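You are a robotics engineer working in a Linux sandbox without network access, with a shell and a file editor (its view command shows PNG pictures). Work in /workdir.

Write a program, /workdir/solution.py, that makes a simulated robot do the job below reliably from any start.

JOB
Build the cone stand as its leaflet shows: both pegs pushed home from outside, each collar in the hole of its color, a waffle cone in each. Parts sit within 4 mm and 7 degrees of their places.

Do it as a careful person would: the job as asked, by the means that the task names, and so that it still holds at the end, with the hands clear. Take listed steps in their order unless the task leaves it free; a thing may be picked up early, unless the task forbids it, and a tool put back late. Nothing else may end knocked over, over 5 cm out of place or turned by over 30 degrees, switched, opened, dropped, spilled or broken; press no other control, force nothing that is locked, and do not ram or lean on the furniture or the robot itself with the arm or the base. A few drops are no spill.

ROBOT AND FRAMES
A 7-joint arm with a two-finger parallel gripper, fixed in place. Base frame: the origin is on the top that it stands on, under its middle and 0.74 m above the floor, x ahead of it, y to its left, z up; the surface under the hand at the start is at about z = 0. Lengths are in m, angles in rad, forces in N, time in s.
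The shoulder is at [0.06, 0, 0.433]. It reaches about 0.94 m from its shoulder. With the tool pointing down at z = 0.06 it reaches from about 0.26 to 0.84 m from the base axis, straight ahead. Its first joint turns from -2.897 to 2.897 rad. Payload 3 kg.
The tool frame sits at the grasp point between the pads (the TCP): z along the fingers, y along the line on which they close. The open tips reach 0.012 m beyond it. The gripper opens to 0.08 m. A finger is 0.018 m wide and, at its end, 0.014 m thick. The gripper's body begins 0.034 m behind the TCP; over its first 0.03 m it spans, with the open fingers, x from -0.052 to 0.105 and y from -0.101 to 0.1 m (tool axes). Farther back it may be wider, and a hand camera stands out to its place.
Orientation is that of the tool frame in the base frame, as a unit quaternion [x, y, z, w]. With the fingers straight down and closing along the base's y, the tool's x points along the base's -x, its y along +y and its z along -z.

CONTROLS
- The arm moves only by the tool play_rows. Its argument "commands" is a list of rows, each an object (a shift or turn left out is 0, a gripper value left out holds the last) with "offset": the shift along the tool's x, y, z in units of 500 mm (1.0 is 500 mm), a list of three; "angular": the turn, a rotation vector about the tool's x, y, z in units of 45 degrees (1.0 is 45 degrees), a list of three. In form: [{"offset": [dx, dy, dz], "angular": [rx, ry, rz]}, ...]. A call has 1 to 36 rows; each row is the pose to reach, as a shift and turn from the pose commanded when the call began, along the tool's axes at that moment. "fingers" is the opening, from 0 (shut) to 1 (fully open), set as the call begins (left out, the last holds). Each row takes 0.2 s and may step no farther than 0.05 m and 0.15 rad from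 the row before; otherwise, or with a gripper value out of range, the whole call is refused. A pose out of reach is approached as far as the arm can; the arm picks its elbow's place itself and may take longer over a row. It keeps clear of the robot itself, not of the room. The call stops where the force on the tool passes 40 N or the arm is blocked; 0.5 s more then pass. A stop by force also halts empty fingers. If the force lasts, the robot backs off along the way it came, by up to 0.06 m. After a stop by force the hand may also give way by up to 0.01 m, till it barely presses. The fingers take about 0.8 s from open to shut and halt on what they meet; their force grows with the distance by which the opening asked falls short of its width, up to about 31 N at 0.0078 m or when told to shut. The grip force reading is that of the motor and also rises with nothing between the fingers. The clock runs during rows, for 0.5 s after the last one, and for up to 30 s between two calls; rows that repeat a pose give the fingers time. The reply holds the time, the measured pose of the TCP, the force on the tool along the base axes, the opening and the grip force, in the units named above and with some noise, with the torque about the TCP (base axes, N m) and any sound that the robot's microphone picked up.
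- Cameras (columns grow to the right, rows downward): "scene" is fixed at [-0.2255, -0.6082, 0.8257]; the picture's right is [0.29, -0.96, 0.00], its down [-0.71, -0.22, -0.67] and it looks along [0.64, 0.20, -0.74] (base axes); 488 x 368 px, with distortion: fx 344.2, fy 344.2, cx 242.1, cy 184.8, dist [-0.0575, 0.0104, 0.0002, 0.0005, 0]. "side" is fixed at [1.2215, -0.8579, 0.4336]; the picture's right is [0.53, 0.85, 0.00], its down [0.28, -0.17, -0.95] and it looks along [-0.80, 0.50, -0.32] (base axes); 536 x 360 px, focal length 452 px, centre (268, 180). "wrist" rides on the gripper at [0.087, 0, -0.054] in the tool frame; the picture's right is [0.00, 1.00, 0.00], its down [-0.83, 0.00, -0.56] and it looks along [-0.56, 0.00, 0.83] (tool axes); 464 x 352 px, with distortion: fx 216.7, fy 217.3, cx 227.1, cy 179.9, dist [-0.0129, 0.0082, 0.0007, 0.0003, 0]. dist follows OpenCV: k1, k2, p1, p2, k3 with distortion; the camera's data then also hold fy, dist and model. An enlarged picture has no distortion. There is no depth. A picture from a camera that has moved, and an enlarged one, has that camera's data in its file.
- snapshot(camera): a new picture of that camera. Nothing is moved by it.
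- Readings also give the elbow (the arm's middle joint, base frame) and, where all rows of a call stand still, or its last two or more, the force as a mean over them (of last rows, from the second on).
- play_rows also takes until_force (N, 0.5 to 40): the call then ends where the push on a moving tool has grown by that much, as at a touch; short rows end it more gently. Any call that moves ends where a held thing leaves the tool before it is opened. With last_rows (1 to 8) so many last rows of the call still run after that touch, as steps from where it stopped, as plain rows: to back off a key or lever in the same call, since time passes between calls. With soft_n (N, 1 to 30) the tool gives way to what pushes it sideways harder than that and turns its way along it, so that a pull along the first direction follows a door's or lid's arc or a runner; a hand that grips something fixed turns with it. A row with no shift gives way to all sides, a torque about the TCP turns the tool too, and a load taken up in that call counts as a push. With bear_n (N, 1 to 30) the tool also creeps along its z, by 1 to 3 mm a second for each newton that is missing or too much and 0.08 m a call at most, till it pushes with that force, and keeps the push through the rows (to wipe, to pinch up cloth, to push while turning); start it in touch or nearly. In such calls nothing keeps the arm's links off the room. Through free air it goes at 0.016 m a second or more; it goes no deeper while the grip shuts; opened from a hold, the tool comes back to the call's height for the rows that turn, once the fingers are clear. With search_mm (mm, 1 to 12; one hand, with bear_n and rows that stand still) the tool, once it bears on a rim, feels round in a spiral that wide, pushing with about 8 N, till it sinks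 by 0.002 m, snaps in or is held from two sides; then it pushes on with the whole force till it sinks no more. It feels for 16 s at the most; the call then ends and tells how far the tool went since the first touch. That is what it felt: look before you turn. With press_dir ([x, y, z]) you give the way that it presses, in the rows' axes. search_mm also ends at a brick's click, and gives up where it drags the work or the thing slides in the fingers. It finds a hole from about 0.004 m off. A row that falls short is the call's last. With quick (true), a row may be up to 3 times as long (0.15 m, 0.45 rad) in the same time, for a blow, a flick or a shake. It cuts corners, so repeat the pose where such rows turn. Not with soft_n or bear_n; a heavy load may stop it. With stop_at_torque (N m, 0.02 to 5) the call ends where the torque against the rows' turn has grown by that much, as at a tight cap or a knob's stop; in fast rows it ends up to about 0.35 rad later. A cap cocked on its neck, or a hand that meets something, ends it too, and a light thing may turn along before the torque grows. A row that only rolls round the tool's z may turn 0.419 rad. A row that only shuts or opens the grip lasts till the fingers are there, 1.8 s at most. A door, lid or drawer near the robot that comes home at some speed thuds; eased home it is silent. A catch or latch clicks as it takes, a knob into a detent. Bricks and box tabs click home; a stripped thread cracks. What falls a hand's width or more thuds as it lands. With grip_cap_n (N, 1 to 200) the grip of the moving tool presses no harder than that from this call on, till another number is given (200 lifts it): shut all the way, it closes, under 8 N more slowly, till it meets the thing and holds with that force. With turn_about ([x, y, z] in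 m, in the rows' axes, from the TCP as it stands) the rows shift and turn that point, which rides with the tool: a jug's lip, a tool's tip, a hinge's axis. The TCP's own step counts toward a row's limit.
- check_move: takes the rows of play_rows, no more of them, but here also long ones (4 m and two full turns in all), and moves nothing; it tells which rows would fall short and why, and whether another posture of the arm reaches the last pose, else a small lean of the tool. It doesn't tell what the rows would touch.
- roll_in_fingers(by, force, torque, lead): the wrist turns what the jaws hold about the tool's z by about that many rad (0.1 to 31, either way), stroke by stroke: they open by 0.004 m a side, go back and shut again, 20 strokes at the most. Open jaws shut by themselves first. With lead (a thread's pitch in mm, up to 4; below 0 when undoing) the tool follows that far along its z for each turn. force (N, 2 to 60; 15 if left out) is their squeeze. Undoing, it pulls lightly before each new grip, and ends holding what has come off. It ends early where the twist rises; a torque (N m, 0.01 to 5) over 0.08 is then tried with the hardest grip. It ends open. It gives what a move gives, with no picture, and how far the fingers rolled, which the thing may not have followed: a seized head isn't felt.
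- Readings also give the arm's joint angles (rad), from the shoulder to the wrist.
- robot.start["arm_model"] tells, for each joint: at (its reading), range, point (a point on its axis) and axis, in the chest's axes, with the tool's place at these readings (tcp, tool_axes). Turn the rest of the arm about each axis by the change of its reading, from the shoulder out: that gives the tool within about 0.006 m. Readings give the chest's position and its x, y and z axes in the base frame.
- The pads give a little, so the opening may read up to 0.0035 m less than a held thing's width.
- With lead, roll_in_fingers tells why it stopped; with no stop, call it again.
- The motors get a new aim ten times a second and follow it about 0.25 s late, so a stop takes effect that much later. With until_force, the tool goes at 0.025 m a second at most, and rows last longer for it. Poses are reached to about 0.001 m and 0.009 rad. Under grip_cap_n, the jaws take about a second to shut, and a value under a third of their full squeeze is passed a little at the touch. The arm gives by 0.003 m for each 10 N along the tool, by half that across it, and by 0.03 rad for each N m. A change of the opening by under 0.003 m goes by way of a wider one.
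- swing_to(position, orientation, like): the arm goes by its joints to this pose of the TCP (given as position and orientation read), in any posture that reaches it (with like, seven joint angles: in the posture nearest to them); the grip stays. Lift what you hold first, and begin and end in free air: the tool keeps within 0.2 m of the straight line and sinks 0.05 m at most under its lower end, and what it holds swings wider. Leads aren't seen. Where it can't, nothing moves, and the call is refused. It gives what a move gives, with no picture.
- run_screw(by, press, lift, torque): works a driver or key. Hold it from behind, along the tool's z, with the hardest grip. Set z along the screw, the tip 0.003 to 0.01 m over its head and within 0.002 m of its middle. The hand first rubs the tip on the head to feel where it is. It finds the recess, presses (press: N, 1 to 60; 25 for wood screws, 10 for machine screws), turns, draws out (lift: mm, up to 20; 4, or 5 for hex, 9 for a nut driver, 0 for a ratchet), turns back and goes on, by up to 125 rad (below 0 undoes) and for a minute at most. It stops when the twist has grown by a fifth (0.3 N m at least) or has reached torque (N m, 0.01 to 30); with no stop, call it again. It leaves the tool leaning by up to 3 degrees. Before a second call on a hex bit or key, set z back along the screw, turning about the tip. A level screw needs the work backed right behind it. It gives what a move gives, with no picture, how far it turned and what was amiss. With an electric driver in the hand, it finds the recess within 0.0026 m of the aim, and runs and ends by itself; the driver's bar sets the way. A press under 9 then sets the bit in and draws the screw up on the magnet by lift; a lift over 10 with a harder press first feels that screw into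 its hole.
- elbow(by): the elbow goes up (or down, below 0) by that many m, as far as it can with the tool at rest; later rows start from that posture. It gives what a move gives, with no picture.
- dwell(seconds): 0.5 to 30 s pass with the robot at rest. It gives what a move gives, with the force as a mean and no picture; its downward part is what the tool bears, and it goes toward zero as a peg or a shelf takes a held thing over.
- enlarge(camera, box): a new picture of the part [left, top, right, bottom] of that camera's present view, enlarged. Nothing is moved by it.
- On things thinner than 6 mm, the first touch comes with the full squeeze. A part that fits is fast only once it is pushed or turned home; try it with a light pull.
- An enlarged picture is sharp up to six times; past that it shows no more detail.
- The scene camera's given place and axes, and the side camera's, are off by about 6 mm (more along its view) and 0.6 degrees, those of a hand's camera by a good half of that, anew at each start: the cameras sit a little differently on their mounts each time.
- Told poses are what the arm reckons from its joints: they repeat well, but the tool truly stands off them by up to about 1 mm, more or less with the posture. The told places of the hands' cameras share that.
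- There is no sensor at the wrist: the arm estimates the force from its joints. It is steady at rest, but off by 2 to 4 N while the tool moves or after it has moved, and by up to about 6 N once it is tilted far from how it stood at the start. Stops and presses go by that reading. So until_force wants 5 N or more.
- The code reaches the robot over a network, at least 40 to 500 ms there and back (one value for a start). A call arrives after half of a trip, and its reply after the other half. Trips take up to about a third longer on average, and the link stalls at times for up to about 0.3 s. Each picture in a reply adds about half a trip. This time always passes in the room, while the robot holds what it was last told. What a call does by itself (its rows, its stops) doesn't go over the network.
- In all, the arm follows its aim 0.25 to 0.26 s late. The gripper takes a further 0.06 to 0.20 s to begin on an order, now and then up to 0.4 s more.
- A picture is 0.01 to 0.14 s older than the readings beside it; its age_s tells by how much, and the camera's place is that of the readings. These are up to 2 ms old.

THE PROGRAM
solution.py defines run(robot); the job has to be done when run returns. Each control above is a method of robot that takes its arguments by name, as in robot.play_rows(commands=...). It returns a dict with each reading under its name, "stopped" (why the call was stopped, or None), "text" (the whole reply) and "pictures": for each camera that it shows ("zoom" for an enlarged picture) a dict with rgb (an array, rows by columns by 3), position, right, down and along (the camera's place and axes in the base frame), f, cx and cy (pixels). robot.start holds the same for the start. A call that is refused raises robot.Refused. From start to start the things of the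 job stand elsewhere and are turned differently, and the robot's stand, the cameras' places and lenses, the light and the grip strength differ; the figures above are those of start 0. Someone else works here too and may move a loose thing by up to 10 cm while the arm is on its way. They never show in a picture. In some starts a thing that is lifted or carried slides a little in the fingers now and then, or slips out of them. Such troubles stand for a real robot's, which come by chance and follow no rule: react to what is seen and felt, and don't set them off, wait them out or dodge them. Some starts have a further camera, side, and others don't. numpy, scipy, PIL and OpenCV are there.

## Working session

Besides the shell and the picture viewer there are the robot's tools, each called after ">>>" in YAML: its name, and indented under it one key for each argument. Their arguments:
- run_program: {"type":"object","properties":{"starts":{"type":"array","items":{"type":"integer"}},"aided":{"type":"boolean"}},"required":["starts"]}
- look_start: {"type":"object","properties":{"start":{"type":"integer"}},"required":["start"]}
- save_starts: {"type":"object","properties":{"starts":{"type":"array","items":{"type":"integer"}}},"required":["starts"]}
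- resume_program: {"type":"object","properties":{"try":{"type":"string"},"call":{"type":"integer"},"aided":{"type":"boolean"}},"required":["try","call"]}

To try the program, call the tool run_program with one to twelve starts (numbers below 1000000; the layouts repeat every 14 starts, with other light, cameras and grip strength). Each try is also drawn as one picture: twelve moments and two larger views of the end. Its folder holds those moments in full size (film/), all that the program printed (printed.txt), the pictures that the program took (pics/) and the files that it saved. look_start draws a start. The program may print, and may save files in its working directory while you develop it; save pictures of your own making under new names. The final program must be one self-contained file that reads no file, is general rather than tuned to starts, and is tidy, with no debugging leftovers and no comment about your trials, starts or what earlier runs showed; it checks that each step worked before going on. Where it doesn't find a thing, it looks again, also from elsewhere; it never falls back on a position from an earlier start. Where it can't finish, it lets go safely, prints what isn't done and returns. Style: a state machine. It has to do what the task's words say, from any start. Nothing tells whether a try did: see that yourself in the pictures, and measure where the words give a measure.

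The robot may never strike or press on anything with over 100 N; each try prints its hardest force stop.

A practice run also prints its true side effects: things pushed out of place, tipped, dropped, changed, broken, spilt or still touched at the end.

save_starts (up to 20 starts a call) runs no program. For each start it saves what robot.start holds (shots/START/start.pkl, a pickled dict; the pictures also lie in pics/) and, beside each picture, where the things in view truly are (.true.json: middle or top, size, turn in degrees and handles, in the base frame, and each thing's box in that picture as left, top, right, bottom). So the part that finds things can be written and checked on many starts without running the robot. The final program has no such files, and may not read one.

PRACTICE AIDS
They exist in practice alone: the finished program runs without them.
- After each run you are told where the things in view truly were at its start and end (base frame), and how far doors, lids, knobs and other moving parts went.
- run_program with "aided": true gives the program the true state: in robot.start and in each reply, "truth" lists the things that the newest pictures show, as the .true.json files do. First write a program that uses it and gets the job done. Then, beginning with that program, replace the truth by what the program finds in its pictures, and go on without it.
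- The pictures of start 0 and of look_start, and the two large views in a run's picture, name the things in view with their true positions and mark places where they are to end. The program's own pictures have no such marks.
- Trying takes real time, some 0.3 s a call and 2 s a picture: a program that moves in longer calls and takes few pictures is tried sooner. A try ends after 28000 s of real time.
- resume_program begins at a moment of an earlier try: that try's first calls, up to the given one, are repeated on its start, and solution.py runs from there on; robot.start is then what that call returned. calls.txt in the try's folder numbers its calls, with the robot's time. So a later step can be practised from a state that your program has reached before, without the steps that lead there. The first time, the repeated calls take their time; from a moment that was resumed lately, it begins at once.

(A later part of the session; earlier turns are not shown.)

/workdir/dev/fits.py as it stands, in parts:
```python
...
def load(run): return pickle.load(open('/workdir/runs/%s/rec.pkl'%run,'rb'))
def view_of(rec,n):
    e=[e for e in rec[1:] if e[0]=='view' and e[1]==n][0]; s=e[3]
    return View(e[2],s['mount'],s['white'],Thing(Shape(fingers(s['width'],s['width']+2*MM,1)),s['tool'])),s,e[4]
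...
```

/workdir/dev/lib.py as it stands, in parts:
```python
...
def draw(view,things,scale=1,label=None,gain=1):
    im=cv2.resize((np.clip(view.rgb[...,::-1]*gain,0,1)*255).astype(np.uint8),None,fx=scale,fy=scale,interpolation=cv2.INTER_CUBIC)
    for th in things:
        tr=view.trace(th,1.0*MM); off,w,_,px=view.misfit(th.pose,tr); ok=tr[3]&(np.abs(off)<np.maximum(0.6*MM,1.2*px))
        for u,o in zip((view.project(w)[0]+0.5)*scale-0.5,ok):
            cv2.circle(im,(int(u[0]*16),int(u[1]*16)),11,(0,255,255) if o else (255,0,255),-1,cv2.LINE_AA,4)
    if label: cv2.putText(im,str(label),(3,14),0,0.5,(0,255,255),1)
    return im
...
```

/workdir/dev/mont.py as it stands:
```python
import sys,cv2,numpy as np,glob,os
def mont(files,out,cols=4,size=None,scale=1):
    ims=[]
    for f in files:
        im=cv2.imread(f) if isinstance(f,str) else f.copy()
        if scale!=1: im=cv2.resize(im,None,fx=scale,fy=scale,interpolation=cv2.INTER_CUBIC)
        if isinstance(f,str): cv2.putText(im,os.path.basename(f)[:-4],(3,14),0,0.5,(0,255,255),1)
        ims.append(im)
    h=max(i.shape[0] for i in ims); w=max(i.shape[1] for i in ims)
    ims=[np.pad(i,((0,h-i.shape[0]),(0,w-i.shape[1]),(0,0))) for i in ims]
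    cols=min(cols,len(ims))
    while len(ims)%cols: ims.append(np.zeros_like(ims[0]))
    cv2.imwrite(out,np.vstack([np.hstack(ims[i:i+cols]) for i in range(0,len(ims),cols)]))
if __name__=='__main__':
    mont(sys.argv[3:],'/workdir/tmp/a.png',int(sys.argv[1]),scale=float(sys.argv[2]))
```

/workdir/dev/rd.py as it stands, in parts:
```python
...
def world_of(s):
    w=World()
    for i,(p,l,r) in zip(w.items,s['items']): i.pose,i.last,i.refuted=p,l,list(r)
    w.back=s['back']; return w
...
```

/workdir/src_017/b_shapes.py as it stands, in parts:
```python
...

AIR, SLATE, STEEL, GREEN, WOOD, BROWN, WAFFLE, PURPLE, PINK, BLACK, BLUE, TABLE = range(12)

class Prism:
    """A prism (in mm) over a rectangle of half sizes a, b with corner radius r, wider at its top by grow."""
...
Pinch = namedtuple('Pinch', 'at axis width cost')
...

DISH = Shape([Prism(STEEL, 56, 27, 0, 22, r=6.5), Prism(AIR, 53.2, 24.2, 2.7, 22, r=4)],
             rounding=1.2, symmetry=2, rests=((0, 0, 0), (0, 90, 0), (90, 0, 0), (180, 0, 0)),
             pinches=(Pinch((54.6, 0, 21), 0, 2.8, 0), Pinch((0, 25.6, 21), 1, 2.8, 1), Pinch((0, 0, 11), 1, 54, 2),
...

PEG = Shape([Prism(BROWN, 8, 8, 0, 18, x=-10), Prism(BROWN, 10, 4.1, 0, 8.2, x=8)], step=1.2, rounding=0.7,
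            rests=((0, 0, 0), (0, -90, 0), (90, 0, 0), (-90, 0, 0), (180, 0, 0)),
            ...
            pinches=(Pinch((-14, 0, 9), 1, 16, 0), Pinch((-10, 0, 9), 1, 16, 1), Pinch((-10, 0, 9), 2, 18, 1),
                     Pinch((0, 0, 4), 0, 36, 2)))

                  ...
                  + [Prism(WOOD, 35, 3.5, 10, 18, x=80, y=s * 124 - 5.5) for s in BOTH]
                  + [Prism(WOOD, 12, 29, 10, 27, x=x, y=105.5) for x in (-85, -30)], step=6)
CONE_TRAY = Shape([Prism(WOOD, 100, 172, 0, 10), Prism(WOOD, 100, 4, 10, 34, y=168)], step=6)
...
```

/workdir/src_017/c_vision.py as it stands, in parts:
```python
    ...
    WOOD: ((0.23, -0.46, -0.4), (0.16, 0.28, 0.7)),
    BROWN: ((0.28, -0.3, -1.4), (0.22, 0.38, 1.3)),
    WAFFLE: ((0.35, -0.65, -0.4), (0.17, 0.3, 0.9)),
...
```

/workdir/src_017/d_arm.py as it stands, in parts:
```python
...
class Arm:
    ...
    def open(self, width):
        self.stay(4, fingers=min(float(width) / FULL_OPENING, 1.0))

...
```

```bash
cd /workdir && cat src/g_builder.py; cat dev/hook.py dev/mk.sh
```

```text
# ---------------------------------------------------------------- the state machine

HOVER = 60 * MM
FIRM = np.array([0.4 * MM, 0.4 * MM, 0.3 * MM, 0.007, 0.005, 0.007])
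SLID = np.array([3 * MM, 0.5 * MM, 3 * MM, 0.02, 0.08, 0.02])
FOOT_LEEWAY = np.array([30 * MM, 30 * MM, 1 * MM, 0.002, 0.002, 0.5])
TRIES_PER_SLOT, MOST_TROUBLES = 12, 40

# The shut fingers against the head of a peg, in the peg's frame.
PEG_PUSH = pose((-27 * MM, 0, 15 * MM)) @ DOWN


def box_round(point, radius, height):
    return point * (1, 1, 0) + grid((-radius, radius), (-radius, radius), (0, height))


def outline(thing, margin):
    """The corners of a box round the thing."""
    corners = thing.shape.corners
    return carry(thing.pose, corners + margin * np.sign(corners - thing.shape.middle))


class Builder:
    """Each state is a method that does one step and returns the next state.

    search and calibrate find everything.  Then, slot by slot: choose, plan, inspect, pick, carry, align,
    insert, release, (for a peg) push_home, check.  A part that has to be turned over goes through these
    twice, and is set down on the table in between.  review looks at the whole stand, and any Trouble
    leads to recover.
    """

    def __init__(self, robot):
        self.arm, self.world = Arm(robot), World()
        self.mount, self.white, self.calibrations = np.eye(4), None, 0
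        self.slot = self.part = self.move = None
        self.holding = self.interim = False
        self.visited, self.tries = set(), Counter()

    def build(self):
        state = self.search
        while state:
            try:
                state = state()
            except (Trouble, self.arm.robot.Refused) as trouble:
                print(f'{state.__name__}: {trouble}')
                state = None if state == self.finish else self.recover
        undone = [slot.name for slot in SLOTS if self.world.back is None or not self.world.filled(slot)]
        print('Not done: ' + ', '.join(undone) if undone else 'The cone stand is built.')

    def exhausted(self, what, limit):
        self.tries[what] += 1
        return self.tries[what] > limit

    # ---- moving and looking

    def planner(self, *left_out, slack=0):
        world, load = self.world, None
        if self.holding:
            left_out, load = (self.part,), Thing(self.part.shape, inverse(self.move.grasp))
        ceiling = 0 if self.holding and not world.missing() else LOOSE_TALLEST
        return Planner(self.arm.chain, Relief(world.known(*left_out), world.back), load, ceiling, slack)

    def travel(self, tool, opening=None):
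        """Goes up, across, and as far down toward a pose as is safe all round."""
        arm = self.arm
        posture = arm.chain.solve(tool[None])[0][0]
        options = {} if opening is None else {'fingers': min(float(opening) / FULL_OPENING, 1.0)}
        for _ in range(2):
            across, clear = self.planner().route(arm.tool, arm.joints, tool, posture)
            arrived = arm.sweep([(arm.tool, across[0]), across], **options)
            arm.lift_elbow()
            if arrived:
                break
        else:
            height = TALLEST + (0.15 if self.holding else 0.06)
            above = raised(tool, max(height - tool[2, 3], 0))
            postures, costs = arm.chain.solve(above[None])
            if np.isinf(costs[0]):
                raise Trouble('the place is out of reach')
            arm.rise_to(height)
            arm.swing(above, postures[0])
        arm.glide(clear, 40 * MM)

    def approach(self, tool):
        """Lines up over a pose and goes down to it, ready to stop at a touch."""
        arm = self.arm
        distance, angle = apart(arm.tool, tool)
        aside, height = norm((tool - arm.tool)[:2, 3]), arm.tool[2, 3] - tool[2, 3]
        if distance < 0.4 * MM and angle < 0.4 * DEG:
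            return
        if aside > 8 * MM or angle > 6 * DEG:
            self.travel(tool)
        elif aside > 2 * MM and height > 10 * MM:
            arm.glide(raised(tool, height))
        if arm.feel(tool, 7 if self.holding else 10) > 4 * MM:
            raise Trouble(f'the way is not free ({arm.stopped})')

    def look(self, points):
        arm = self.arm
        picture = arm.photograph(points)
        if self.holding:
            self.part.pose = arm.tool @ inverse(self.move.grasp)
        view = View(picture, self.mount, self.white, Thing(Shape(fingers(arm.width, arm.width + 2 * MM, 1)), arm.tool))
        self.white = view.white
        return view

    def look_from(self, point, radius, distance, yaw, slant):
        """Looks at a patch of the table; yaw is the way to face, from the line behind the trays if that is known."""
        yaw += 0 if self.world.back is None else heading(self.world.back)
        tool = self.planner().outlook(point, distance, self.arm.seat, self.arm.joints, yaw, slant)
        self.travel(tool, None if self.holding else FULL_OPENING)
        return self.look(box_round(point, radius, 0.12))

    def look_round(self):
        """Fits the part and the loose things round it anew, and takes those that are gone for lost.

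        True if all is as it was.
        """
        world, part, point, same = self.world, self.part, middle(self.part), True
        view = self.look(box_round(point, 0.13, 0.1))
        for item in world.known(*world.built_in()):
            before = item.pose
            if norm((middle(item) - point)[:2]) < 0.2:
                there = world.confirm([view], item, STEADY, 0.28 if item is part else 0.18)
                if there is False or item is part and world.displaced(view, part):
                    self.lose(item)
                same &= item.pose is not None and np.less(deviation(item, before), MOVED).all()
        return same

    def lose(self, item):
        item.lose()
        self.visited.clear()
        return self.search

    def target(self):
        """Where the held part is to go, and the way from there to where it starts to go in."""
        if self.interim:
            return self.move.goal, 20 * MM * UP
        goal = aligned(Thing(self.slot.shape, self.world.goal(self.slot)), self.move.goal)
        return goal, self.world.base()[:3, :3] @ self.slot.entry

    def confirm_supports(self, view):
        """Fits anew what the slot's part is to rest on; if any of that is gone, it is taken for lost."""
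        world = self.world
        for item in filter(None, map(world.occupant, self.slot.supports)) if self.slot.supports else [world.foot]:
            if world.confirm([view], item, STEADY if item is world.foot else SEATED) is False:
                self.lose(item)
                return False
        return True

    # ---- finding everything

    def lookouts(self):
        """Patches of the table (point, radius) and the items to seek in each, the likeliest first."""
        world, missing = self.world, self.world.missing()
        scene = self.arm.robot.start['pictures']['scene']
        centre = np.array(scene['position']) - np.array(scene['along']) * scene['position'][2] / scene['along'][2]
        if world.foot.pose is None and world.back is None:
            ring = carry(spin(2, np.array([1, -1, 2, -2, 3, -3]) * 35 * DEG), centre[None])[:, 0]
            return [(point, 0.4, [world.foot]) for point in (centre, *ring)]
        frame = world.foot.pose if world.back is None else world.back @ pose((0, -0.18, 0))
        sweep = carry(frame, np.outer((-0.31, 0.31, 0), (1, 0, 0)))
        if world.back is None:
            return [(point, 0.24, world.trays) for point in sweep]
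        patches = [(middle(Thing(item.shape, item.last)) * (1, 1, 0), 0.1 + item.shape.radius, missing)
                   for item in missing if item.last is not None]
        for tray, shapes in zip(world.trays[::-1], ((CONE, *COLLARS.values()), (DISH, UPRIGHT, RACK, PEG))):
            unseen = [item for item in missing if item.last is None and item.shape in shapes]
            patches += [(middle(tray), 0.15, unseen)] if unseen and tray.pose is not None else []
        return patches + [(point, 0.24, missing) for point in sweep]

    def search(self):
        """Looks at one more patch, from two sides, for what is missing; from other sides once all have been seen."""
        world = self.world
        if world.back is None and all(tray.pose is not None for tray in world.trays):
            world.chart()
        if world.foot.pose is not None and self.calibrations < (1 if world.back is None else 2):
            return self.calibrate
        if not world.missing():
            return self.carry if self.holding else self.choose
        for attempt, yaws in enumerate(((0, 80), (130, 40), (-70, 170))):
            for point, radius, items in self.lookouts():
                key = (attempt, radius, *np.round(point[:2] / 0.05))
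                if key not in self.visited:
                    self.visited.add(key)
                    views = [self.look_from(point, radius, min(0.1 + 1.7 * radius, 0.5), yaw * DEG, 0.3)
                             for yaw in yaws[:1 + bool(self.calibrations)]]
                    for tray in world.trays if world.back is not None else ():
                        if tray.pose is not None and norm(middle(tray) - point) < 0.2:
                            world.confirm(views, tray, LYING)
                    world.find(views, [item for item in items if item.pose is None], attempt > 0)
                    return self.search
        print('Something cannot be found.')
        return self.give_up

    def calibrate(self):
        """Fits the foot and the camera's seat on the hand to views from all round: from high up, later from closer."""
        foot, distance = self.world.foot, 0.4 if self.world.back is None else 0.27
        views = [self.look_from(middle(foot), 0.14, distance, yaw * DEG, 0.45) for yaw in (140, 50, -40, -130)]
        self.world.single_out(views, foot)
        reaches = (12, 9, 6, 4, 2.5, 1.5, 1, 1) if not self.calibrations else (4, 2.5, 1.5, 1, 1)
        match = fit(views, foot, FOOT_LEEWAY, reaches=reaches, mount=True)
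        if min(judge([view], Thing(FOOT, match.pose)).support for view in views) < 0.6:
            return self.give_up if self.exhausted('calibration', 3) else self.lose(foot)
        foot.pose, self.mount = match.pose, inverse(views[0].told) @ views[0].camera
        self.arm.reconcile()
        self.calibrations += 1
        return self.search

    # ---- one part after the other

    def choose(self):
        world = self.world
        self.slot = next((slot for slot in SLOTS if not world.filled(slot) and not world.built_on(slot)), None)
        return self.plan if self.slot else self.review

    def plan(self):
        """Picks a part for the slot, with a grasp that takes it there, or else to where it can be gripped anew."""
        world, slot = self.world, self.slot
        if self.exhausted(slot, TRIES_PER_SLOT):
            return self.give_up
        self.part, self.interim = world.occupant(slot), False
        if self.part and slot.shape is PEG:
            return self.push_home
        goal, built_in = world.goal(slot), world.built_in()
        spare = [part for part in world.parts if part.shape is slot.shape and part not in built_in]
        spare = [self.part] if self.part else sorted(spare, key=lambda part: deviation(part, goal))
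        for slack, self.interim in ((0, False), (0, True), (1, False), (1, True)):
            for self.part in spare:
                planner = self.planner(self.part, slack=slack)
                self.move = planner.detour(self.part, goal, world.places()) if self.interim else planner.direct(self.part, goal)
                if self.move:
                    return self.inspect
        print(f'There is no way to grip the {slot.name}.')
        return self.give_up

    def inspect(self):
        """From above the part, makes sure that it and the things round it still are where they were."""
        self.travel(raised(self.part.pose @ self.move.grasp, HOVER), self.move.width + SPARE)
        return self.pick if self.look_round() else self.search

    def pick(self):
        arm, world, part, move = self.arm, self.world, self.part, self.move
        before, in_slot = part.pose, part is world.occupant(self.slot)
        self.approach(raised(before @ move.grasp, HOVER))
        if not self.look_round():
            return self.search
        least = max(0.48 - 0.04 * self.tries[self.slot], 0.3)
        if not world.confirm([self.look(outline(part, 10 * MM))], part, SEATED if in_slot else LYING, least):
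            return self.lose(part)
        if np.greater(deviation(part, before), MOVED).any() or world.filled(self.slot):
            return self.choose
        grasp = aligned(part, before) @ move.grasp
        self.approach(grasp)
        arm.stay(6, fingers=0.0, grip_cap_n=part.shape.squeeze)
        if not max(move.width - 7 * MM, 0.4 * move.width) < arm.width < move.width + 5 * MM:
            raise Trouble(f'the fingers did not close on the part for the {self.slot.name}')
        off = inverse(grasp) @ arm.tool  # the pads centre and square the part, the rest of this stays
        self.move = move._replace(grasp=move.grasp @ pose(off[:3, 3] * (1, 0, 1), rotvec(off) * (0, 1, 0)))
        self.holding, self.tries['mishaps'] = True, 0
        if not in_slot:
            arm.glide(raised(arm.tool, 22 * MM), 8 * MM)
        elif arm.feel(pose(world.base()[:3, :3] @ self.slot.entry) @ arm.tool, 10) > 4 * MM:
            raise Trouble(f'the {self.slot.name} does not come out')
        return self.carry

    def carry(self):
        goal, entry = self.target()
        self.travel(pose(entry) @ goal @ self.move.grasp)
        return self.align

    def find_in_hand(self, view):
        """Measures how the part lies in the fingers; True if it was seen.  A slide has to show clearly."""
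        tool, part = self.arm.tool, self.part
        self.world.single_out([view], part)
        match = fit([view], part, FIRM, tool)
        for reach, turn in ((3 * MM, 0.06), (9 * MM, 0.2), (24 * MM, 0.7)):
            if match.support < 0.85 - 10 * reach:
                slid = fit([view], narrow_down(view, part, (reach, 0, reach, 0, turn, 0), tool), SLID, tool)
                match = slid if outdoes(part.shape, slid, match, 0.07 + 3 * reach) else match
        if match.support < 0.35:
            return False
        part.pose, self.move = match.pose, self.move._replace(grasp=inverse(match.pose) @ tool)
        return True

    def align(self):
        """Looks at the part in the hand and at its place, and brings it to where it starts to go in."""
        arm, part = self.arm, self.part
        for _ in range(5):
            frames = (self.target()[0], arm.tool @ inverse(self.move.grasp))
            view = self.look(np.vstack([outline(Thing(part.shape, frame), 25 * MM) for frame in frames]))
            if arm.width < 0.4 * self.move.width or not self.find_in_hand(view):
                raise Trouble('the part is not in the hand as it should be')
            if not self.interim and not self.confirm_supports(view):
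                return self.search
            goal, entry = self.target()
            if self.planner().put(self.move, goal[None], goal[None]) is None:
                return self.redirect
            start = pose(entry) @ goal @ self.move.grasp
            near = np.less(apart(arm.tool, start), (3 * MM, 2.5 * DEG)).all()
            self.approach(start)
            if near:
                break
        return self.insert

    def redirect(self):
        """The part cannot go in as it is now held: turns it about, or else sets it down."""
        if self.exhausted((self.slot, 'redirect'), 6):
            return self.finish
        goals = self.world.goal(self.slot) @ self.part.shape.twins
        move = None if self.interim else self.planner().put(self.move, goals, goals)
        if move is None:
            return self.set_aside
        self.move = move
        return self.carry

    def set_aside(self):
        """Chooses a free place on the table for the held part."""
        planner = self.planner()
        for goals, rests in planner.spots(self.part.shape, self.world.places(), self.arm.tool[:3, 3]):
            if move := planner.put(self.move, goals, rests):
                self.move, self.interim = move, True
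                return self.carry
        return self.finish

    def insert(self):
        arm, slot = self.arm, self.slot
        goal, entry = self.target()
        seat, way = goal @ self.move.grasp, unit(entry)
        if self.interim:
            arm.feel(seat, 6)
            return self.release

        def short():
            return (arm.tool - seat)[:3, 3] @ way

        arm.feel(pose(-slot.press * way) @ seat, 8 if slot.press > 0 else 6)
        if short() > slot.short and slot.press > 0 and arm.width > 0.4 * self.move.width:
            arm.stay(2, bear_n=10, search_mm=4, press_dir=(-way @ arm.tool[:3, :3]).tolist())
        if short() <= slot.short:
            return self.release
        arm.feel(pose((norm(entry) + 15 * MM - short()) * way) @ arm.tool, 15)
        raise Trouble(f'the {slot.name} did not go in')

    def release(self):
        self.part.pose = self.move.rest if self.interim else self.target()[0]
        self.arm.open(self.move.width + SPARE)
        self.holding = False
        self.arm.glide(raised(self.arm.tool, HOVER), 15 * MM)
        return self.push_home if self.part.shape is PEG and not self.interim else self.check

    def push_home(self):
        """Pushes the peg with the shut fingers.  Unheld, it does not bind in its hole; the frame gives a little."""
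        arm, goal = self.arm, self.world.goal(self.slot)
        tools = goal @ PEG_PUSH @ spin(2, np.array([0, np.pi]))
        touch = tools[apart(arm.tool, tools)[1].argmin()]
        start, end = (pose(goal[:3, 0] * way * MM) @ touch for way in (-20, 3.5))
        self.travel(start, 0.0)
        self.approach(start)
        arm.feel(end, 7)
        arm.sweep([(arm.tool, start), (start, raised(start, HOVER))], 15 * MM)
        arm.open(0.04)
        return self.check

    def check(self):
        """Sees where the part has come to lie."""
        view = self.look(outline(self.part, 25 * MM))
        if not self.world.confirm([view], self.part, LYING if self.interim else SEATED):
            return self.lose(self.part)
        return self.choose if self.interim or self.confirm_supports(view) else self.search

    # ---- the end, and troubles

    def review(self):
        """Measures every part of the stand, one half after the other."""
        world = self.world
        if self.exhausted('review', 3):
            return self.finish
        for side in BOTH:
            centre = carry(world.base(), np.array([[side * 0.09, 0, 0.09]]))[0]
            view = self.look_from(centre, 0.12, 0.27, (90 + 20 * side) * DEG, 0.7)
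            for item in [world.foot] + world.built_in():
                near = side * carry(inverse(world.base()), middle(item)[None])[0, 0] > -0.01
                if near and world.confirm([view], item, STEADY if item is world.foot else SEATED, 0.22) is False:
                    return self.lose(item)
        return self.finish if all(world.filled(slot) or world.built_on(slot) for slot in SLOTS) else self.choose

    def recover(self):
        """Gets clear, and finds out afresh where the part and the things round it are."""
        arm, world, part = self.arm, self.world, self.part
        if self.exhausted('troubles', MOST_TROUBLES):
            return self.finish
        arm.stay(4)
        if self.holding and arm.width > 0.4 * self.move.width:
            return self.set_aside if self.exhausted('mishaps', 2) else self.carry
        if self.holding:
            part.pose, self.holding = arm.tool @ inverse(self.move.grasp), False
            self.lose(part)
        elif self.move and 1 * MM < arm.width < self.move.width + 6 * MM:
            arm.open(self.move.width + SPARE)
        arm.rise_to(0.22)
        if part and part.pose is not None and part not in world.built_in():
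            self.lose(part)
        return self.search

    def give_up(self):
        self.tries['troubles'] = MOST_TROUBLES
        return self.set_aside if self.holding else self.finish

    def finish(self):
        """Sets down anything still held, and takes the hand clear."""
        arm = self.arm
        if self.holding:
            arm.feel(raised(arm.tool, -arm.tool[2, 3]), 6)
            arm.open(arm.width + SPARE)
            self.holding, self.part.pose = False, None
        arm.rise_to(TALLEST + 0.05)


def run(robot):
    Builder(robot).build()


# ======== development hook
import pickle, time, os, traceback
_LOG=open('dev.txt','w'); _REC=[]; _T0=time.process_time()
np.set_printoptions(suppress=True,linewidth=200,precision=1)
NAMES={FOOT:'foot',DISH:'dish',UPRIGHT:'upright',PEG:'peg',RACK:'rack',CONE:'cone',PART_TRAY:'ptray',CONE_TRAY:'ctray',**{COLLARS[t]:COLOUR_NAMES[t] for t in RINGS}}
SHAPES={v:k for k,v in NAMES.items()}
TNAMES={'slate foot':'foot','drip dish':'dish','upright':'upright','locking peg':'peg','cone rack':'rack','waffle cone':'cone','cone collar':'collar'}
def log(*a): print(*a,file=_LOG,flush=True)
class Spy:
    def __init__(s,robot): s.r=robot; s.n=0; s.start=robot.start; s.Refused=robot.Refused; s.truth=None; s.pics=0; s.old={}
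    def __getattr__(s,name):
        def call(**kw):
            r=getattr(s.r,name)(**kw); s.n+=1
            if name=='enlarge':
                s.truth=r.get('truth'); s.pics+=1; s.pic=r['pictures']['zoom']
                for t in s.truth or ():
                    old=s.old.setdefault(t['name'],[]); c=np.array(t['centre'])
                    if s.pics>1 and not any(norm(c-o)<0.0035 for o in old): log('     TRUTH',t['name'],c*1e3,'yaw',t['yaw'],'tilt',t['tilt'])
                    if not any(norm(c-o)<0.0035 for o in old): old.append(c)
            else:
                extra=[l for l in r['text'].split('\n') if l.split(':')[0] not in ('clock','position','orientation','contact_force','moment','gripper_width','finger_force','joint angles','elbow','chest position','chest axes',"joints allow a turn about the tool's z of") and not l.startswith('mean force')]
                o=' '.join('%s=%s'%(k[:5],'%.2f'%v if isinstance(v,float) else v) for k,v in kw.items() if k not in('commands','press_dir','like','orientation','position'))
                log('   #%d t%.0f'%(s.n,r['clock']),name if name!='play_rows' else len(kw['commands']),o or '',np.array(r['position'])*1e3,'F',np.array(r['contact_force']),'w%.1f'%(r['gripper_width']*1e3),'q357 %.1f %.1f %.1f %.1f'%tuple(np.array(r['joint angles'])[[2,4,5,6]]),('STOP '+str(r['stopped'])[:150]) if r['stopped'] else '',' | '.join(x[:170] for x in extra))
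            return r
        return call
def _truth(B,thing):
    T=B.arm.robot.truth
    if not T or thing.pose is None: return ''
    n=NAMES[thing.shape]; n='collar' if thing.shape in COLLARS.values() else n
    C=[t for t in T if TNAMES.get(t['name'])==n]
    if not C: return ''
    m=middle(thing)-B.arm.drift; t=min(C,key=lambda t:norm(m-t['centre']))
    yaw=np.degrees(np.arctan2(thing.pose[1,0],thing.pose[0,0]))
    return 'ERR %s yaw %.1f tilt %.1f/%s'%((m-t['centre'])*1e3,(yaw-t['yaw']+90)%180-90,np.degrees(np.arccos(np.clip(thing.pose[2,2],-1,1))),t['tilt'])
_last={}
_judge=judge
def judge(views,thing):
    m=_judge(views,thing); _last[thing.pose.tobytes()]=m; return m
def _m(item):
    m=_last.get(item.pose.tobytes()) if item.pose is not None else None
    return 'sup %.2f col %.2f seen %.2f'%m[1:4] if m else ''
def _state(B):
    w=B.world
    return dict(items=[(i.pose,i.last,i.refuted) for i in w.items],back=w.back,mount=B.mount,white=B.white,cal=B.calibrations,seat=B.arm.seat,drift=B.arm.drift,
        slot=SLOTS.index(B.slot) if B.slot else None,part=w.items.index(B.part) if B.part else None,move=tuple(B.move) if B.move else None,holding=B.holding,interim=B.interim,tool=B.arm.tool,width=B.arm.width,joints=B.arm.joints)
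def _restore(B,s):
    w=B.world
    for i,(p,l,r) in zip(w.items,s['items']): i.pose,i.last,i.refuted=p,l,list(r)
    w.back,B.mount,B.white,B.calibrations,B.arm.seat,B.arm.drift=s['back'],s['mount'],s['white'],s['cal'],s['seat'],s['drift']
    B.slot=None if s['slot'] is None else SLOTS[s['slot']]; B.part=None if s['part'] is None else w.items[s['part']]
    B.move=s['move'] and Move(*s['move']); B.holding,B.interim=s['holding'],s['interim']; B.arm.tool,B.arm.width,B.arm.joints=s['tool'],s['width'],s['joints']
def _wrap(B):
    R=B.arm.robot
    def state(name):
        f=getattr(B,name)
        def g():
            _REC.append(('state',name,R.n,_state(B)))
            log('== %s #%d cpu%.0f %s%s'%(name,R.n,time.process_time()-_T0,B.slot.name if B.slot else '',' (interim)' if B.interim else ''))
            try: nxt=f()
            except Trouble as e: log('!! TROUBLE',e); raise
            if name=='plan' and B.move and nxt==B.inspect:
                a,b=B.part.pose@B.move.grasp,B.move.goal@B.move.grasp
                log('   plan',NAMES[B.part.shape],'interim' if B.interim else '','w%.0f'%(B.move.width*1e3),*['%s tilt %.0f cam %.0f'%(t[:3,3]*1e3,np.degrees(np.arccos(-t[2,2]*0.999999))*np.sign(t[2,0]),np.degrees(np.arctan2(t[1,0],t[0,0]))) for t in (a,b)])
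            if name=='calibrate': log('   mount',B.mount[:3,3]*1e3,rotvec(B.mount)*1e3,'drift',B.arm.drift*1e3,'seat',B.arm.seat[:3,3]*1e3,_m(B.world.foot),_truth(B,B.world.foot))
            return nxt
        g.__name__=name; setattr(B,name,g)
    for n in 'search calibrate choose plan inspect pick carry align redirect set_aside insert release push_home check review recover give_up finish'.split(): state(n)
    look=B.look
    def look2(points):
        v=look(points); v.n=R.pics; _REC.append(('view',R.pics,dict(R.pic),_state(B),R.truth)); log('   pic %d #%d f%.0f'%(R.pics,R.n,v.f)); return v
    B.look=look2
    confirm=B.world.confirm
    def confirm2(views,item,*a):
        before=item.pose; r=confirm(views,item,*a); _REC.append(('fit',views[-1].n,NAMES[item.shape],before,item.pose,r))
        log('     %s %s %s d %s %.1f %s'%(NAMES[item.shape],r,_m(item),(middle(item)-middle(Thing(item.shape,before)))*1e3,deviation(item,before)[1]/DEG,_truth(B,item))); return r
    B.world.confirm=confirm2
    find=B.world.find
    def find2(views,items,*a):
        find(views,items,*a); view=views[-1]
        for i in items:
            if i.pose is not None: _REC.append(('fit',view.n,NAMES[i.shape],i.pose,i.pose,True)); log('     found',NAMES[i.shape],middle(i)*1e3,_m(i),_truth(B,i))
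        log('     missing',[NAMES[i.shape] for i in items if i.pose is None])
    B.world.find=find2
    disp=B.world.displaced
    def disp2(*a):
        r=disp(*a)
        if r: log('     DISPLACED')
        return r
    B.world.displaced=disp2
    fih=B.find_in_hand
    def fih2(view):
        before,g=B.part.pose,B.move.grasp; r=fih(view); d=inverse(B.move.grasp)@g; _REC.append(('fit',view.n,NAMES[B.part.shape],before,B.part.pose,r))
        log('     in hand %s %s d %s %s %s'%(r,_m(B.part),d[:3,3]*1e3,rotvec(d)/DEG,_truth(B,B.part))); return r
    B.find_in_hand=fih2
def run(robot):
    R=Spy(robot); resumed=None
    if 'arm_model' not in robot.start:
        rec=pickle.load(open('/workdir/runs/%s/rec.pkl'%RESUME[0],'rb')); R.start=rec[0]; R.n=RESUME[1]
        resumed=[e for e in rec[1:] if e[0]=='state' and e[2]==RESUME[1] and (len(RESUME)<3 or e[1]==RESUME[2])][0]
    _REC.append({k:v for k,v in R.start.items()})
    B=Builder(R); _wrap(B)
    if resumed:
        _restore(B,resumed[3]); B.arm.reading=pose(-B.arm.drift)@B.arm.tool; first=[getattr(B,resumed[1])]; search=B.search
        def search2(): return (first.pop() if first else search)()
        search2.__name__='search'; B.search=search2
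    try: B.build()
    except Exception: log(traceback.format_exc()); raise
    finally:
        pickle.dump(_REC,open('rec.pkl','wb'))
        if B.world.back is not None:
            for s in SLOTS:
                p=B.world.occupant(s)
                if p: d=deviation(p,B.world.base()@s.place); log('END',s.name,'%.1f mm %.1f deg'%(d[0]*1e3,d[1]/DEG))
        print('cpu %.0f calls %d pics %d'%(time.process_time()-_T0,R.n,R.pics))
#!/bin/bash
# mk.sh [final | 'RESUME tuple']
cd /workdir
if [ "$1" = final ]; then cat src/*.py > solution.py; else (cat src/*.py dev/hook.py; echo "RESUME=${1:-None}") > solution.py; fi
python3 -m py_compile solution.py && wc -l solution.py
```

```bash
cd /workdir && cat dev/rd.py dev/f1.py dev/seq.sh dev/fits.py dev/s1.py; ls runs | tail -30; du -sh runs; df -h . | tail -1
```

```text
import sys; _a=sys.argv; sys.argv=['x']; __name__='x'
exec(open('/workdir/dev/fits.py').read()); sys.argv=_a
def world_of(s):
    w=World()
    for i,(p,l,r) in zip(w.items,s['items']): i.pose,i.last,i.refuted=p,l,list(r)
    w.back=s['back']; return w
def state_of(rec,name,n=None): return [e for e in rec[1:] if e[0]=='state' and e[1]==name and (n is None or e[2]==n)][-1][3]
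# true and false candidates: support on silhouette vs all
exec(open('/workdir/dev/rd.py').read())
def sil(v,th):
    hits,outw,(pts,px,nr,_)=v.bears_out(th)
    if len(pts)<5: return 0,0,0
    eye=v.eye_in(th.pose); o=outw@th.pose[:3,:3]; o=unit(o); free=[]
    for sg in (1,-1):
        p=pts+sg*o*2.0*MM; free.append(~(th.shape.hides(p,eye)|th.shape.hides(p,2*p-eye)|(th.shape.tint_at(p)>0)))
    s=free[0]^free[1]; sg=np.where(free[0],1,-1)[s]
    W=carry(th.pose,pts[s]); d=unit(outw[s])*sg[:,None]*2*MM
    at=lambda P:np.clip(v.project(P)[0]+0.5,0,v.size-1).astype(int).T[::-1]
    a,b=v.hues[tuple(at(W+d))],v.hues[tuple(at(W-d))]
    con=norm((a-b)*(2,2,1))
    return hits[s].sum()/(s.sum()+3),(hits[s]&(con>0.25)).sum()/(s.sum()+3),(hits[s]&(con>0.45)).sum()/(s.sum()+3)
if len(sys.argv)>1 and sys.argv[1][0]=='[':
  for run,pics in eval(sys.argv[1]):
    rec=load(run)
    for n in pics:
        v,s,T=view_of(rec,n); w=world_of(s); item=[i for i in w.parts if i.shape is PEG][1]
        for i in w.parts:
            if i.shape is PEG: i.pose=None
        w.single_out([v],item); floor=w.floor(item,True); C=[]
        for k,rest in enumerate(PEG.rests):
            for m in discover(v,PEG,rest,floor,4):
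                th=Thing(PEG,m.pose); c=middle(th)-s['drift']; err=min([norm(c-t['centre']) for t in T if 'peg' in t['name']] or [1])
                C.append((merit(m),k,c*1e3,err*1e3,m,sil(v,th),v.borrowed(th)))
        C.sort(key=lambda c:-c[0]); print(run,n,'f%.0f'%v.f,[(np.array(t['centre'])*1e3,t['tilt']) for t in T if 'peg' in t['name']])
        for c in [c for c in C if c[3]<8][:3]+[c for c in C if c[3]>=8][:3]: print('   k%d'%c[1],c[2].round(),'err%3.0f'%c[3],'merit %.2f sup %.2f col %.2f'%(c[0],c[4].support,c[4].colour),'sil %.2f %.2f %.2f'%c[5],'bor %.2f'%c[6])
#!/bin/bash
# state sequence, compact
grep "^==\|^!!\|DISPL" /workdir/runs/$1/dev.txt | awk '/^==/{s=$0; sub(/^== [a-z_]* #[0-9]* cpu[0-9]* /,"",s); if(s!=last){printf "\n[%s %s] ", s,$3; last=s}; printf "%s ", substr($2,1,4); next} {printf "<%s> ", substr($0,1,60)}'; echo
# fits.py RUN pic,pic,... [cols scale] : draws the fits of those pictures
import sys; sys.path.insert(0,'/workdir/dev')
exec(open('/workdir/dev/lib.py').read())
SH={v:k for k,v in NAMES.items()}
def load(run): return pickle.load(open('/workdir/runs/%s/rec.pkl'%run,'rb'))
def view_of(rec,n):
    e=[e for e in rec[1:] if e[0]=='view' and e[1]==n][0]; s=e[3]
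    return View(e[2],s['mount'],s['white'],Thing(Shape(fingers(s['width'],s['width']+2*MM,1)),s['tool'])),s,e[4]
if __name__=='__main__':
    rec=load(sys.argv[1]); ims=[]
    for n in map(int,sys.argv[2].split(',')):
        v,s,T=view_of(rec,abs(n))
        th=[Thing(SH[e[2]],e[4]) for e in rec[1:] if e[0]=='fit' and e[1]==n and e[4] is not None]
        ims.append(draw(v,th,float(sys.argv[4]) if len(sys.argv)>4 else 1,n))
    mont(ims,'/workdir/tmp/a.png',int(sys.argv[3]) if len(sys.argv)>3 else 3)
# true slides: truth centre in the tool frame, against the grasp at pick
exec(open('/workdir/dev/rd.py').read())
for run in sys.argv[1:]:
    rec=load(run); g=None; state=None; last=None
    for e in rec[1:]:
        if e[0]=='state':
            if e[1]=='carry' and state=='pick': g=e[3]['move'][0]; last=None
            state=e[1]
        if e[0]=='view' and state=='align' and e[4]:
            s=e[3]; sh=World().items[s['part']].shape; P=s['tool']@inverse(g); m=middle(Thing(sh,P))-s['drift']
            t=min(e[4],key=lambda t:norm(m-t['centre'])); d=(t['centre']-m)@s['tool'][:3,:3]*1e3
            tilt=np.degrees(np.arccos(np.clip(P[2,2]*(-1 if sh is CONE else 1),-1,1)))
            f=[x for x in rec[1:] if x[0]=='fit' and x[1]==e[1]][0]; d2=(middle(Thing(sh,f[4]))-s['drift']-m)@s['tool'][:3,:3]*1e3
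            if norm(d)>2.2 or norm(d2)>2.2: print(run[2:],e[1],NAMES[sh],'true',d.round(1),'est',d2.round(1),'tilt %.0f/%s'%(tilt,t['tilt']))
008_start0
008_start1
008_start10
008_start11
008_start2
008_start3
008_start4
008_start5
008_start6
008_start7
008_start8
008_start9
009_start0
010_start0
011_start0
012_start0
013_start0
014_start0
015_start0
015_start1
015_start3
015_start7
016_start0
016_start1
016_start3
016_start7
017_start2
017_start4
017_start5
017_start6
1.3G	runs
/dev/vda        252G  2.8G   79G   4% /
```

```bash
cd /workdir && for r in 016_start0 016_start1 016_start3 016_start7 017_start2 017_start4 017_start5 017_start6; do echo $r $(tail -1 runs/$r/printed.txt); done; dev/seq.sh 017_start5; grep -n -i "left the\|leaves\|slip\|thud" runs/01[5-7]*/dev.txt | cut -c1-260 | head -20; cat dev/lib.py | head -30
```

```text
016_start0 cpu 671 calls 498 pics 212
016_start1 cpu 437 calls 341 pics 120
016_start3 cpu 419 calls 418 pics 148
016_start7 cpu 499 calls 471 pics 171
017_start2 cpu 229 calls 548 pics 155
017_start4 cpu 248 calls 210 pics 71
017_start5 cpu 218 calls 431 pics 136
017_start6 cpu 169 calls 424 pics 130
sear sear cali sear sear sear cali sear sear sear choo 
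[left dish #41] plan insp pick carr alig inse rele chec choo 
[right dish #60] plan insp pick carr alig inse rele chec choo 
[left upright #79] plan insp pick carr alig inse rele chec choo 
[right upright #97] plan insp pick carr alig inse rele chec choo 
[rack #115] plan insp pick carr alig inse rele chec choo 
[left peg #134] plan insp pick sear sear choo plan insp pick carr alig inse rele push chec choo 
[right peg #167] plan insp pick carr alig inse rele push chec choo 
[purple collar #191] plan insp pick carr alig inse rele chec choo 
[pink collar #209] plan insp pick carr alig inse rele chec choo 
[black collar #226] plan insp pick carr alig inse rele chec choo 
[blue collar #244] plan insp pick carr alig inse rele chec choo 
[cone in the purple collar #262] plan 
[cone in the purple collar (interim) #262] insp pick carr alig inse rele chec choo plan 
[cone in the purple collar #282] insp pick carr alig inse rele chec choo 
[cone in the pink collar #304] plan 
[cone in the pink collar (interim) #304] insp pick carr alig inse rele chec sear sear choo plan 
[cone in the pink collar #329] insp pick carr alig inse rele chec choo 
[cone in the black collar #350] plan 
[cone in the black collar (interim) #350] insp pick carr alig inse rele chec choo plan 
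[cone in the black collar #367] insp pick carr alig inse rele chec choo 
[cone in the blue collar #388] plan 
[cone in the blue collar (interim) #388] insp pick carr alig inse rele chec choo plan 
[cone in the blue collar #405] insp pick carr alig inse rele chec choo 
[ #425] revi fini 
runs/016_start1/dev.txt:331:   #128 t334 32  [ 173.5 -363.1  171.5] F [-0.7 -3.  -1.1] w0.0 q357 -0.2 0.1 0.2 0.0 STOP stopped in row 21: the held thing left the tool; the commanded pose is now the measured one heard: thud | stopped in row 21: the held thing l
runs/016_start1/dev.txt:332:!! TROUBLE the arm was stopped (stopped in row 21: the held thing left the tool; the commanded pose is now the measured one)
runs/017_start2/dev.txt:165:   #71 t211 30  [  -1.7 -404.6   55.2] F [-1.7 -0.4  0.6] w0.0 q357 -0.1 1.0 0.1 -0.9 STOP stopped in row 1: the held thing left the tool; the commanded pose is now the measured one stopped in row 1: the held thing left the tool; th
runs/017_start2/dev.txt:166:!! TROUBLE the arm was stopped (stopped in row 1: the held thing left the tool; the commanded pose is now the measured one)
runs/017_start4/dev.txt:422:   #174 t525 33  [ 166.1 -391.9  171.3] F [ 0.6  0.1 -2.3] w0.0 q357 0.0 -0.0 0.3 0.0 STOP stopped in row 22: the held thing left the tool; the commanded pose is now the measured one heard: thud | stopped in row 22: the held thing l
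runs/017_start4/dev.txt:423:!! TROUBLE the arm was stopped (stopped in row 22: the held thing left the tool; the commanded pose is now the measured one)
import pickle,glob,time,sys,os,json
sys.path.insert(0,'/workdir/dev')
from mont import mont
for _f in sorted(glob.glob('/workdir/src/*.py')): exec(compile(open(_f).read(),_f,'exec'))
np.set_printoptions(suppress=True,linewidth=200,precision=2)
NAMES={FOOT:'foot',DISH:'dish',UPRIGHT:'upright',PEG:'peg',RACK:'rack',CONE:'cone',PART_TRAY:'ptray',CONE_TRAY:'ctray',**{COLLARS[t]:COLOUR_NAMES[t] for t in RINGS}}
def L8(s): return pickle.load(open(f'/workdir/runs/008_start{s}/log.pkl','rb'))
def truth_things(s):
    T=json.load(open(f'/workdir/shots/{s%14}/pics/000_scene.true.json'))['things']
    for cam in ('side','wrist'):
        f=f'/workdir/shots/{s%14}/pics/000_{cam}.true.json'
        if os.path.exists(f):
            for t in json.load(open(f))['things']:
                if not any(t['centre']==u['centre'] for u in T): T.append(t)
    out=[]; col=[PINK,BLUE,PURPLE,BLACK]
    for t in sorted(T,key=lambda t:(t['name'],t['centre'][1],t['centre'][0])):
        sh={'slate foot':FOOT,'drip dish':DISH,'upright':UPRIGHT,'locking peg':PEG,'cone rack':RACK,'waffle cone':CONE}.get(t['name'])
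        if t['name']=='cone collar': sh=COLLARS[col.pop(0)]
        out.append(Thing(sh,pose(t['centre'][:2]+[t['foot_top_z'][0]],[0,0,t['yaw']*DEG])@sh.rests[sh.usual]))
    return out
def draw(view,things,scale=1,label=None,gain=1):
    im=cv2.resize((np.clip(view.rgb[...,::-1]*gain,0,1)*255).astype(np.uint8),None,fx=scale,fy=scale,interpolation=cv2.INTER_CUBIC)
    for th in things:
        tr=view.trace(th,1.0*MM); off,w,_,px=view.misfit(th.pose,tr); ok=tr[3]&(np.abs(off)<np.maximum(0.6*MM,1.2*px))
        for u,o in zip((view.project(w)[0]+0.5)*scale-0.5,ok):
            cv2.circle(im,(int(u[0]*16),int(u[1]*16)),11,(0,255,255) if o else (255,0,255),-1,cv2.LINE_AA,4)
    if label: cv2.putText(im,str(label),(3,14),0,0.5,(0,255,255),1)
    return im
NOMINAL=from_axes([0.087,0,-0.054],[0,1,0],[-0.8265,0,-0.563],[-0.563,0,0.8265])
```

```bash
cd /workdir && python3 - <<'E'
import re
p='src/b_shapes.py'; s=open(p).read()
s=s.replace("AIR, SLATE, STEEL, GREEN, WOOD, BROWN, WAFFLE, PURPLE, PINK, BLACK, BLUE, TABLE = range(12)","AIR, SLATE, STEEL, GREEN, WOOD, WALNUT, BROWN, WAFFLE, PURPLE, PINK, BLACK, BLUE, TABLE = range(13)")
s=s.replace("Prism(STEEL, 56, 27, 0, 22, r=6.5), Prism(AIR, 53.2, 24.2, 2.7, 22, r=4)],\n             rounding=1.2","Prism(STEEL, 56, 27, 0, 21.6, r=6.5), Prism(AIR, 53.2, 24.2, 2.3, 21.6, r=5.6)],\n             rounding=1.6")
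s=s.replace("Prism(BROWN, 8, 8, 0, 18, x=-10), Prism(BROWN, 10, 4.1, 0, 8.2, x=8)], step=1.2, rounding=0.7","Prism(WALNUT, 8, 8, 0, 18, x=-10), Prism(WALNUT, 9.1, 4.1, 0, 8.2, x=7.1)], step=1.2, rounding=1")
s=s.replace("Pinch((0, 0, 4), 0, 36, 2)","Pinch((-0.5, 0, 4), 0, 35.5, 2)")
s=s.replace("""                  + [Prism(WOOD, 12, 29, 10, 27, x=x, y=105.5) for x in (-85, -30)], step=6)""","""                  + [Prism(tint, a, b, 10, 27, x=x, y=105.5)
                     for x in (-85, -30) for tint, a, b in ((WOOD, 12, 29), (AIR, 4.6, 20.7))], step=6)""")
open(p,'w').write(s)
p='src/c_vision.py'; s=open(p).read()
s=s.replace("    BROWN: ((0.28","    WALNUT: ((0.18, -0.16, -1.2), (0.22, 0.3, 1.15)),\n    BROWN: ((0.28")
open(p,'w').write(s)
E
cat > dev/t1.py <<'E'
exec(open('/workdir/dev/rd.py').read())
rec=load('017_start4'); ims=[]
for n in (61,62,70,71):
    v,s,T=view_of(rec,n); w=world_of(s)
    ims.append(draw(v,[w.trays[0]],2,n))
mont(ims,'/workdir/tmp/a.png',2)
E
python3 dev/t1.py
```

```text
(no output)
```

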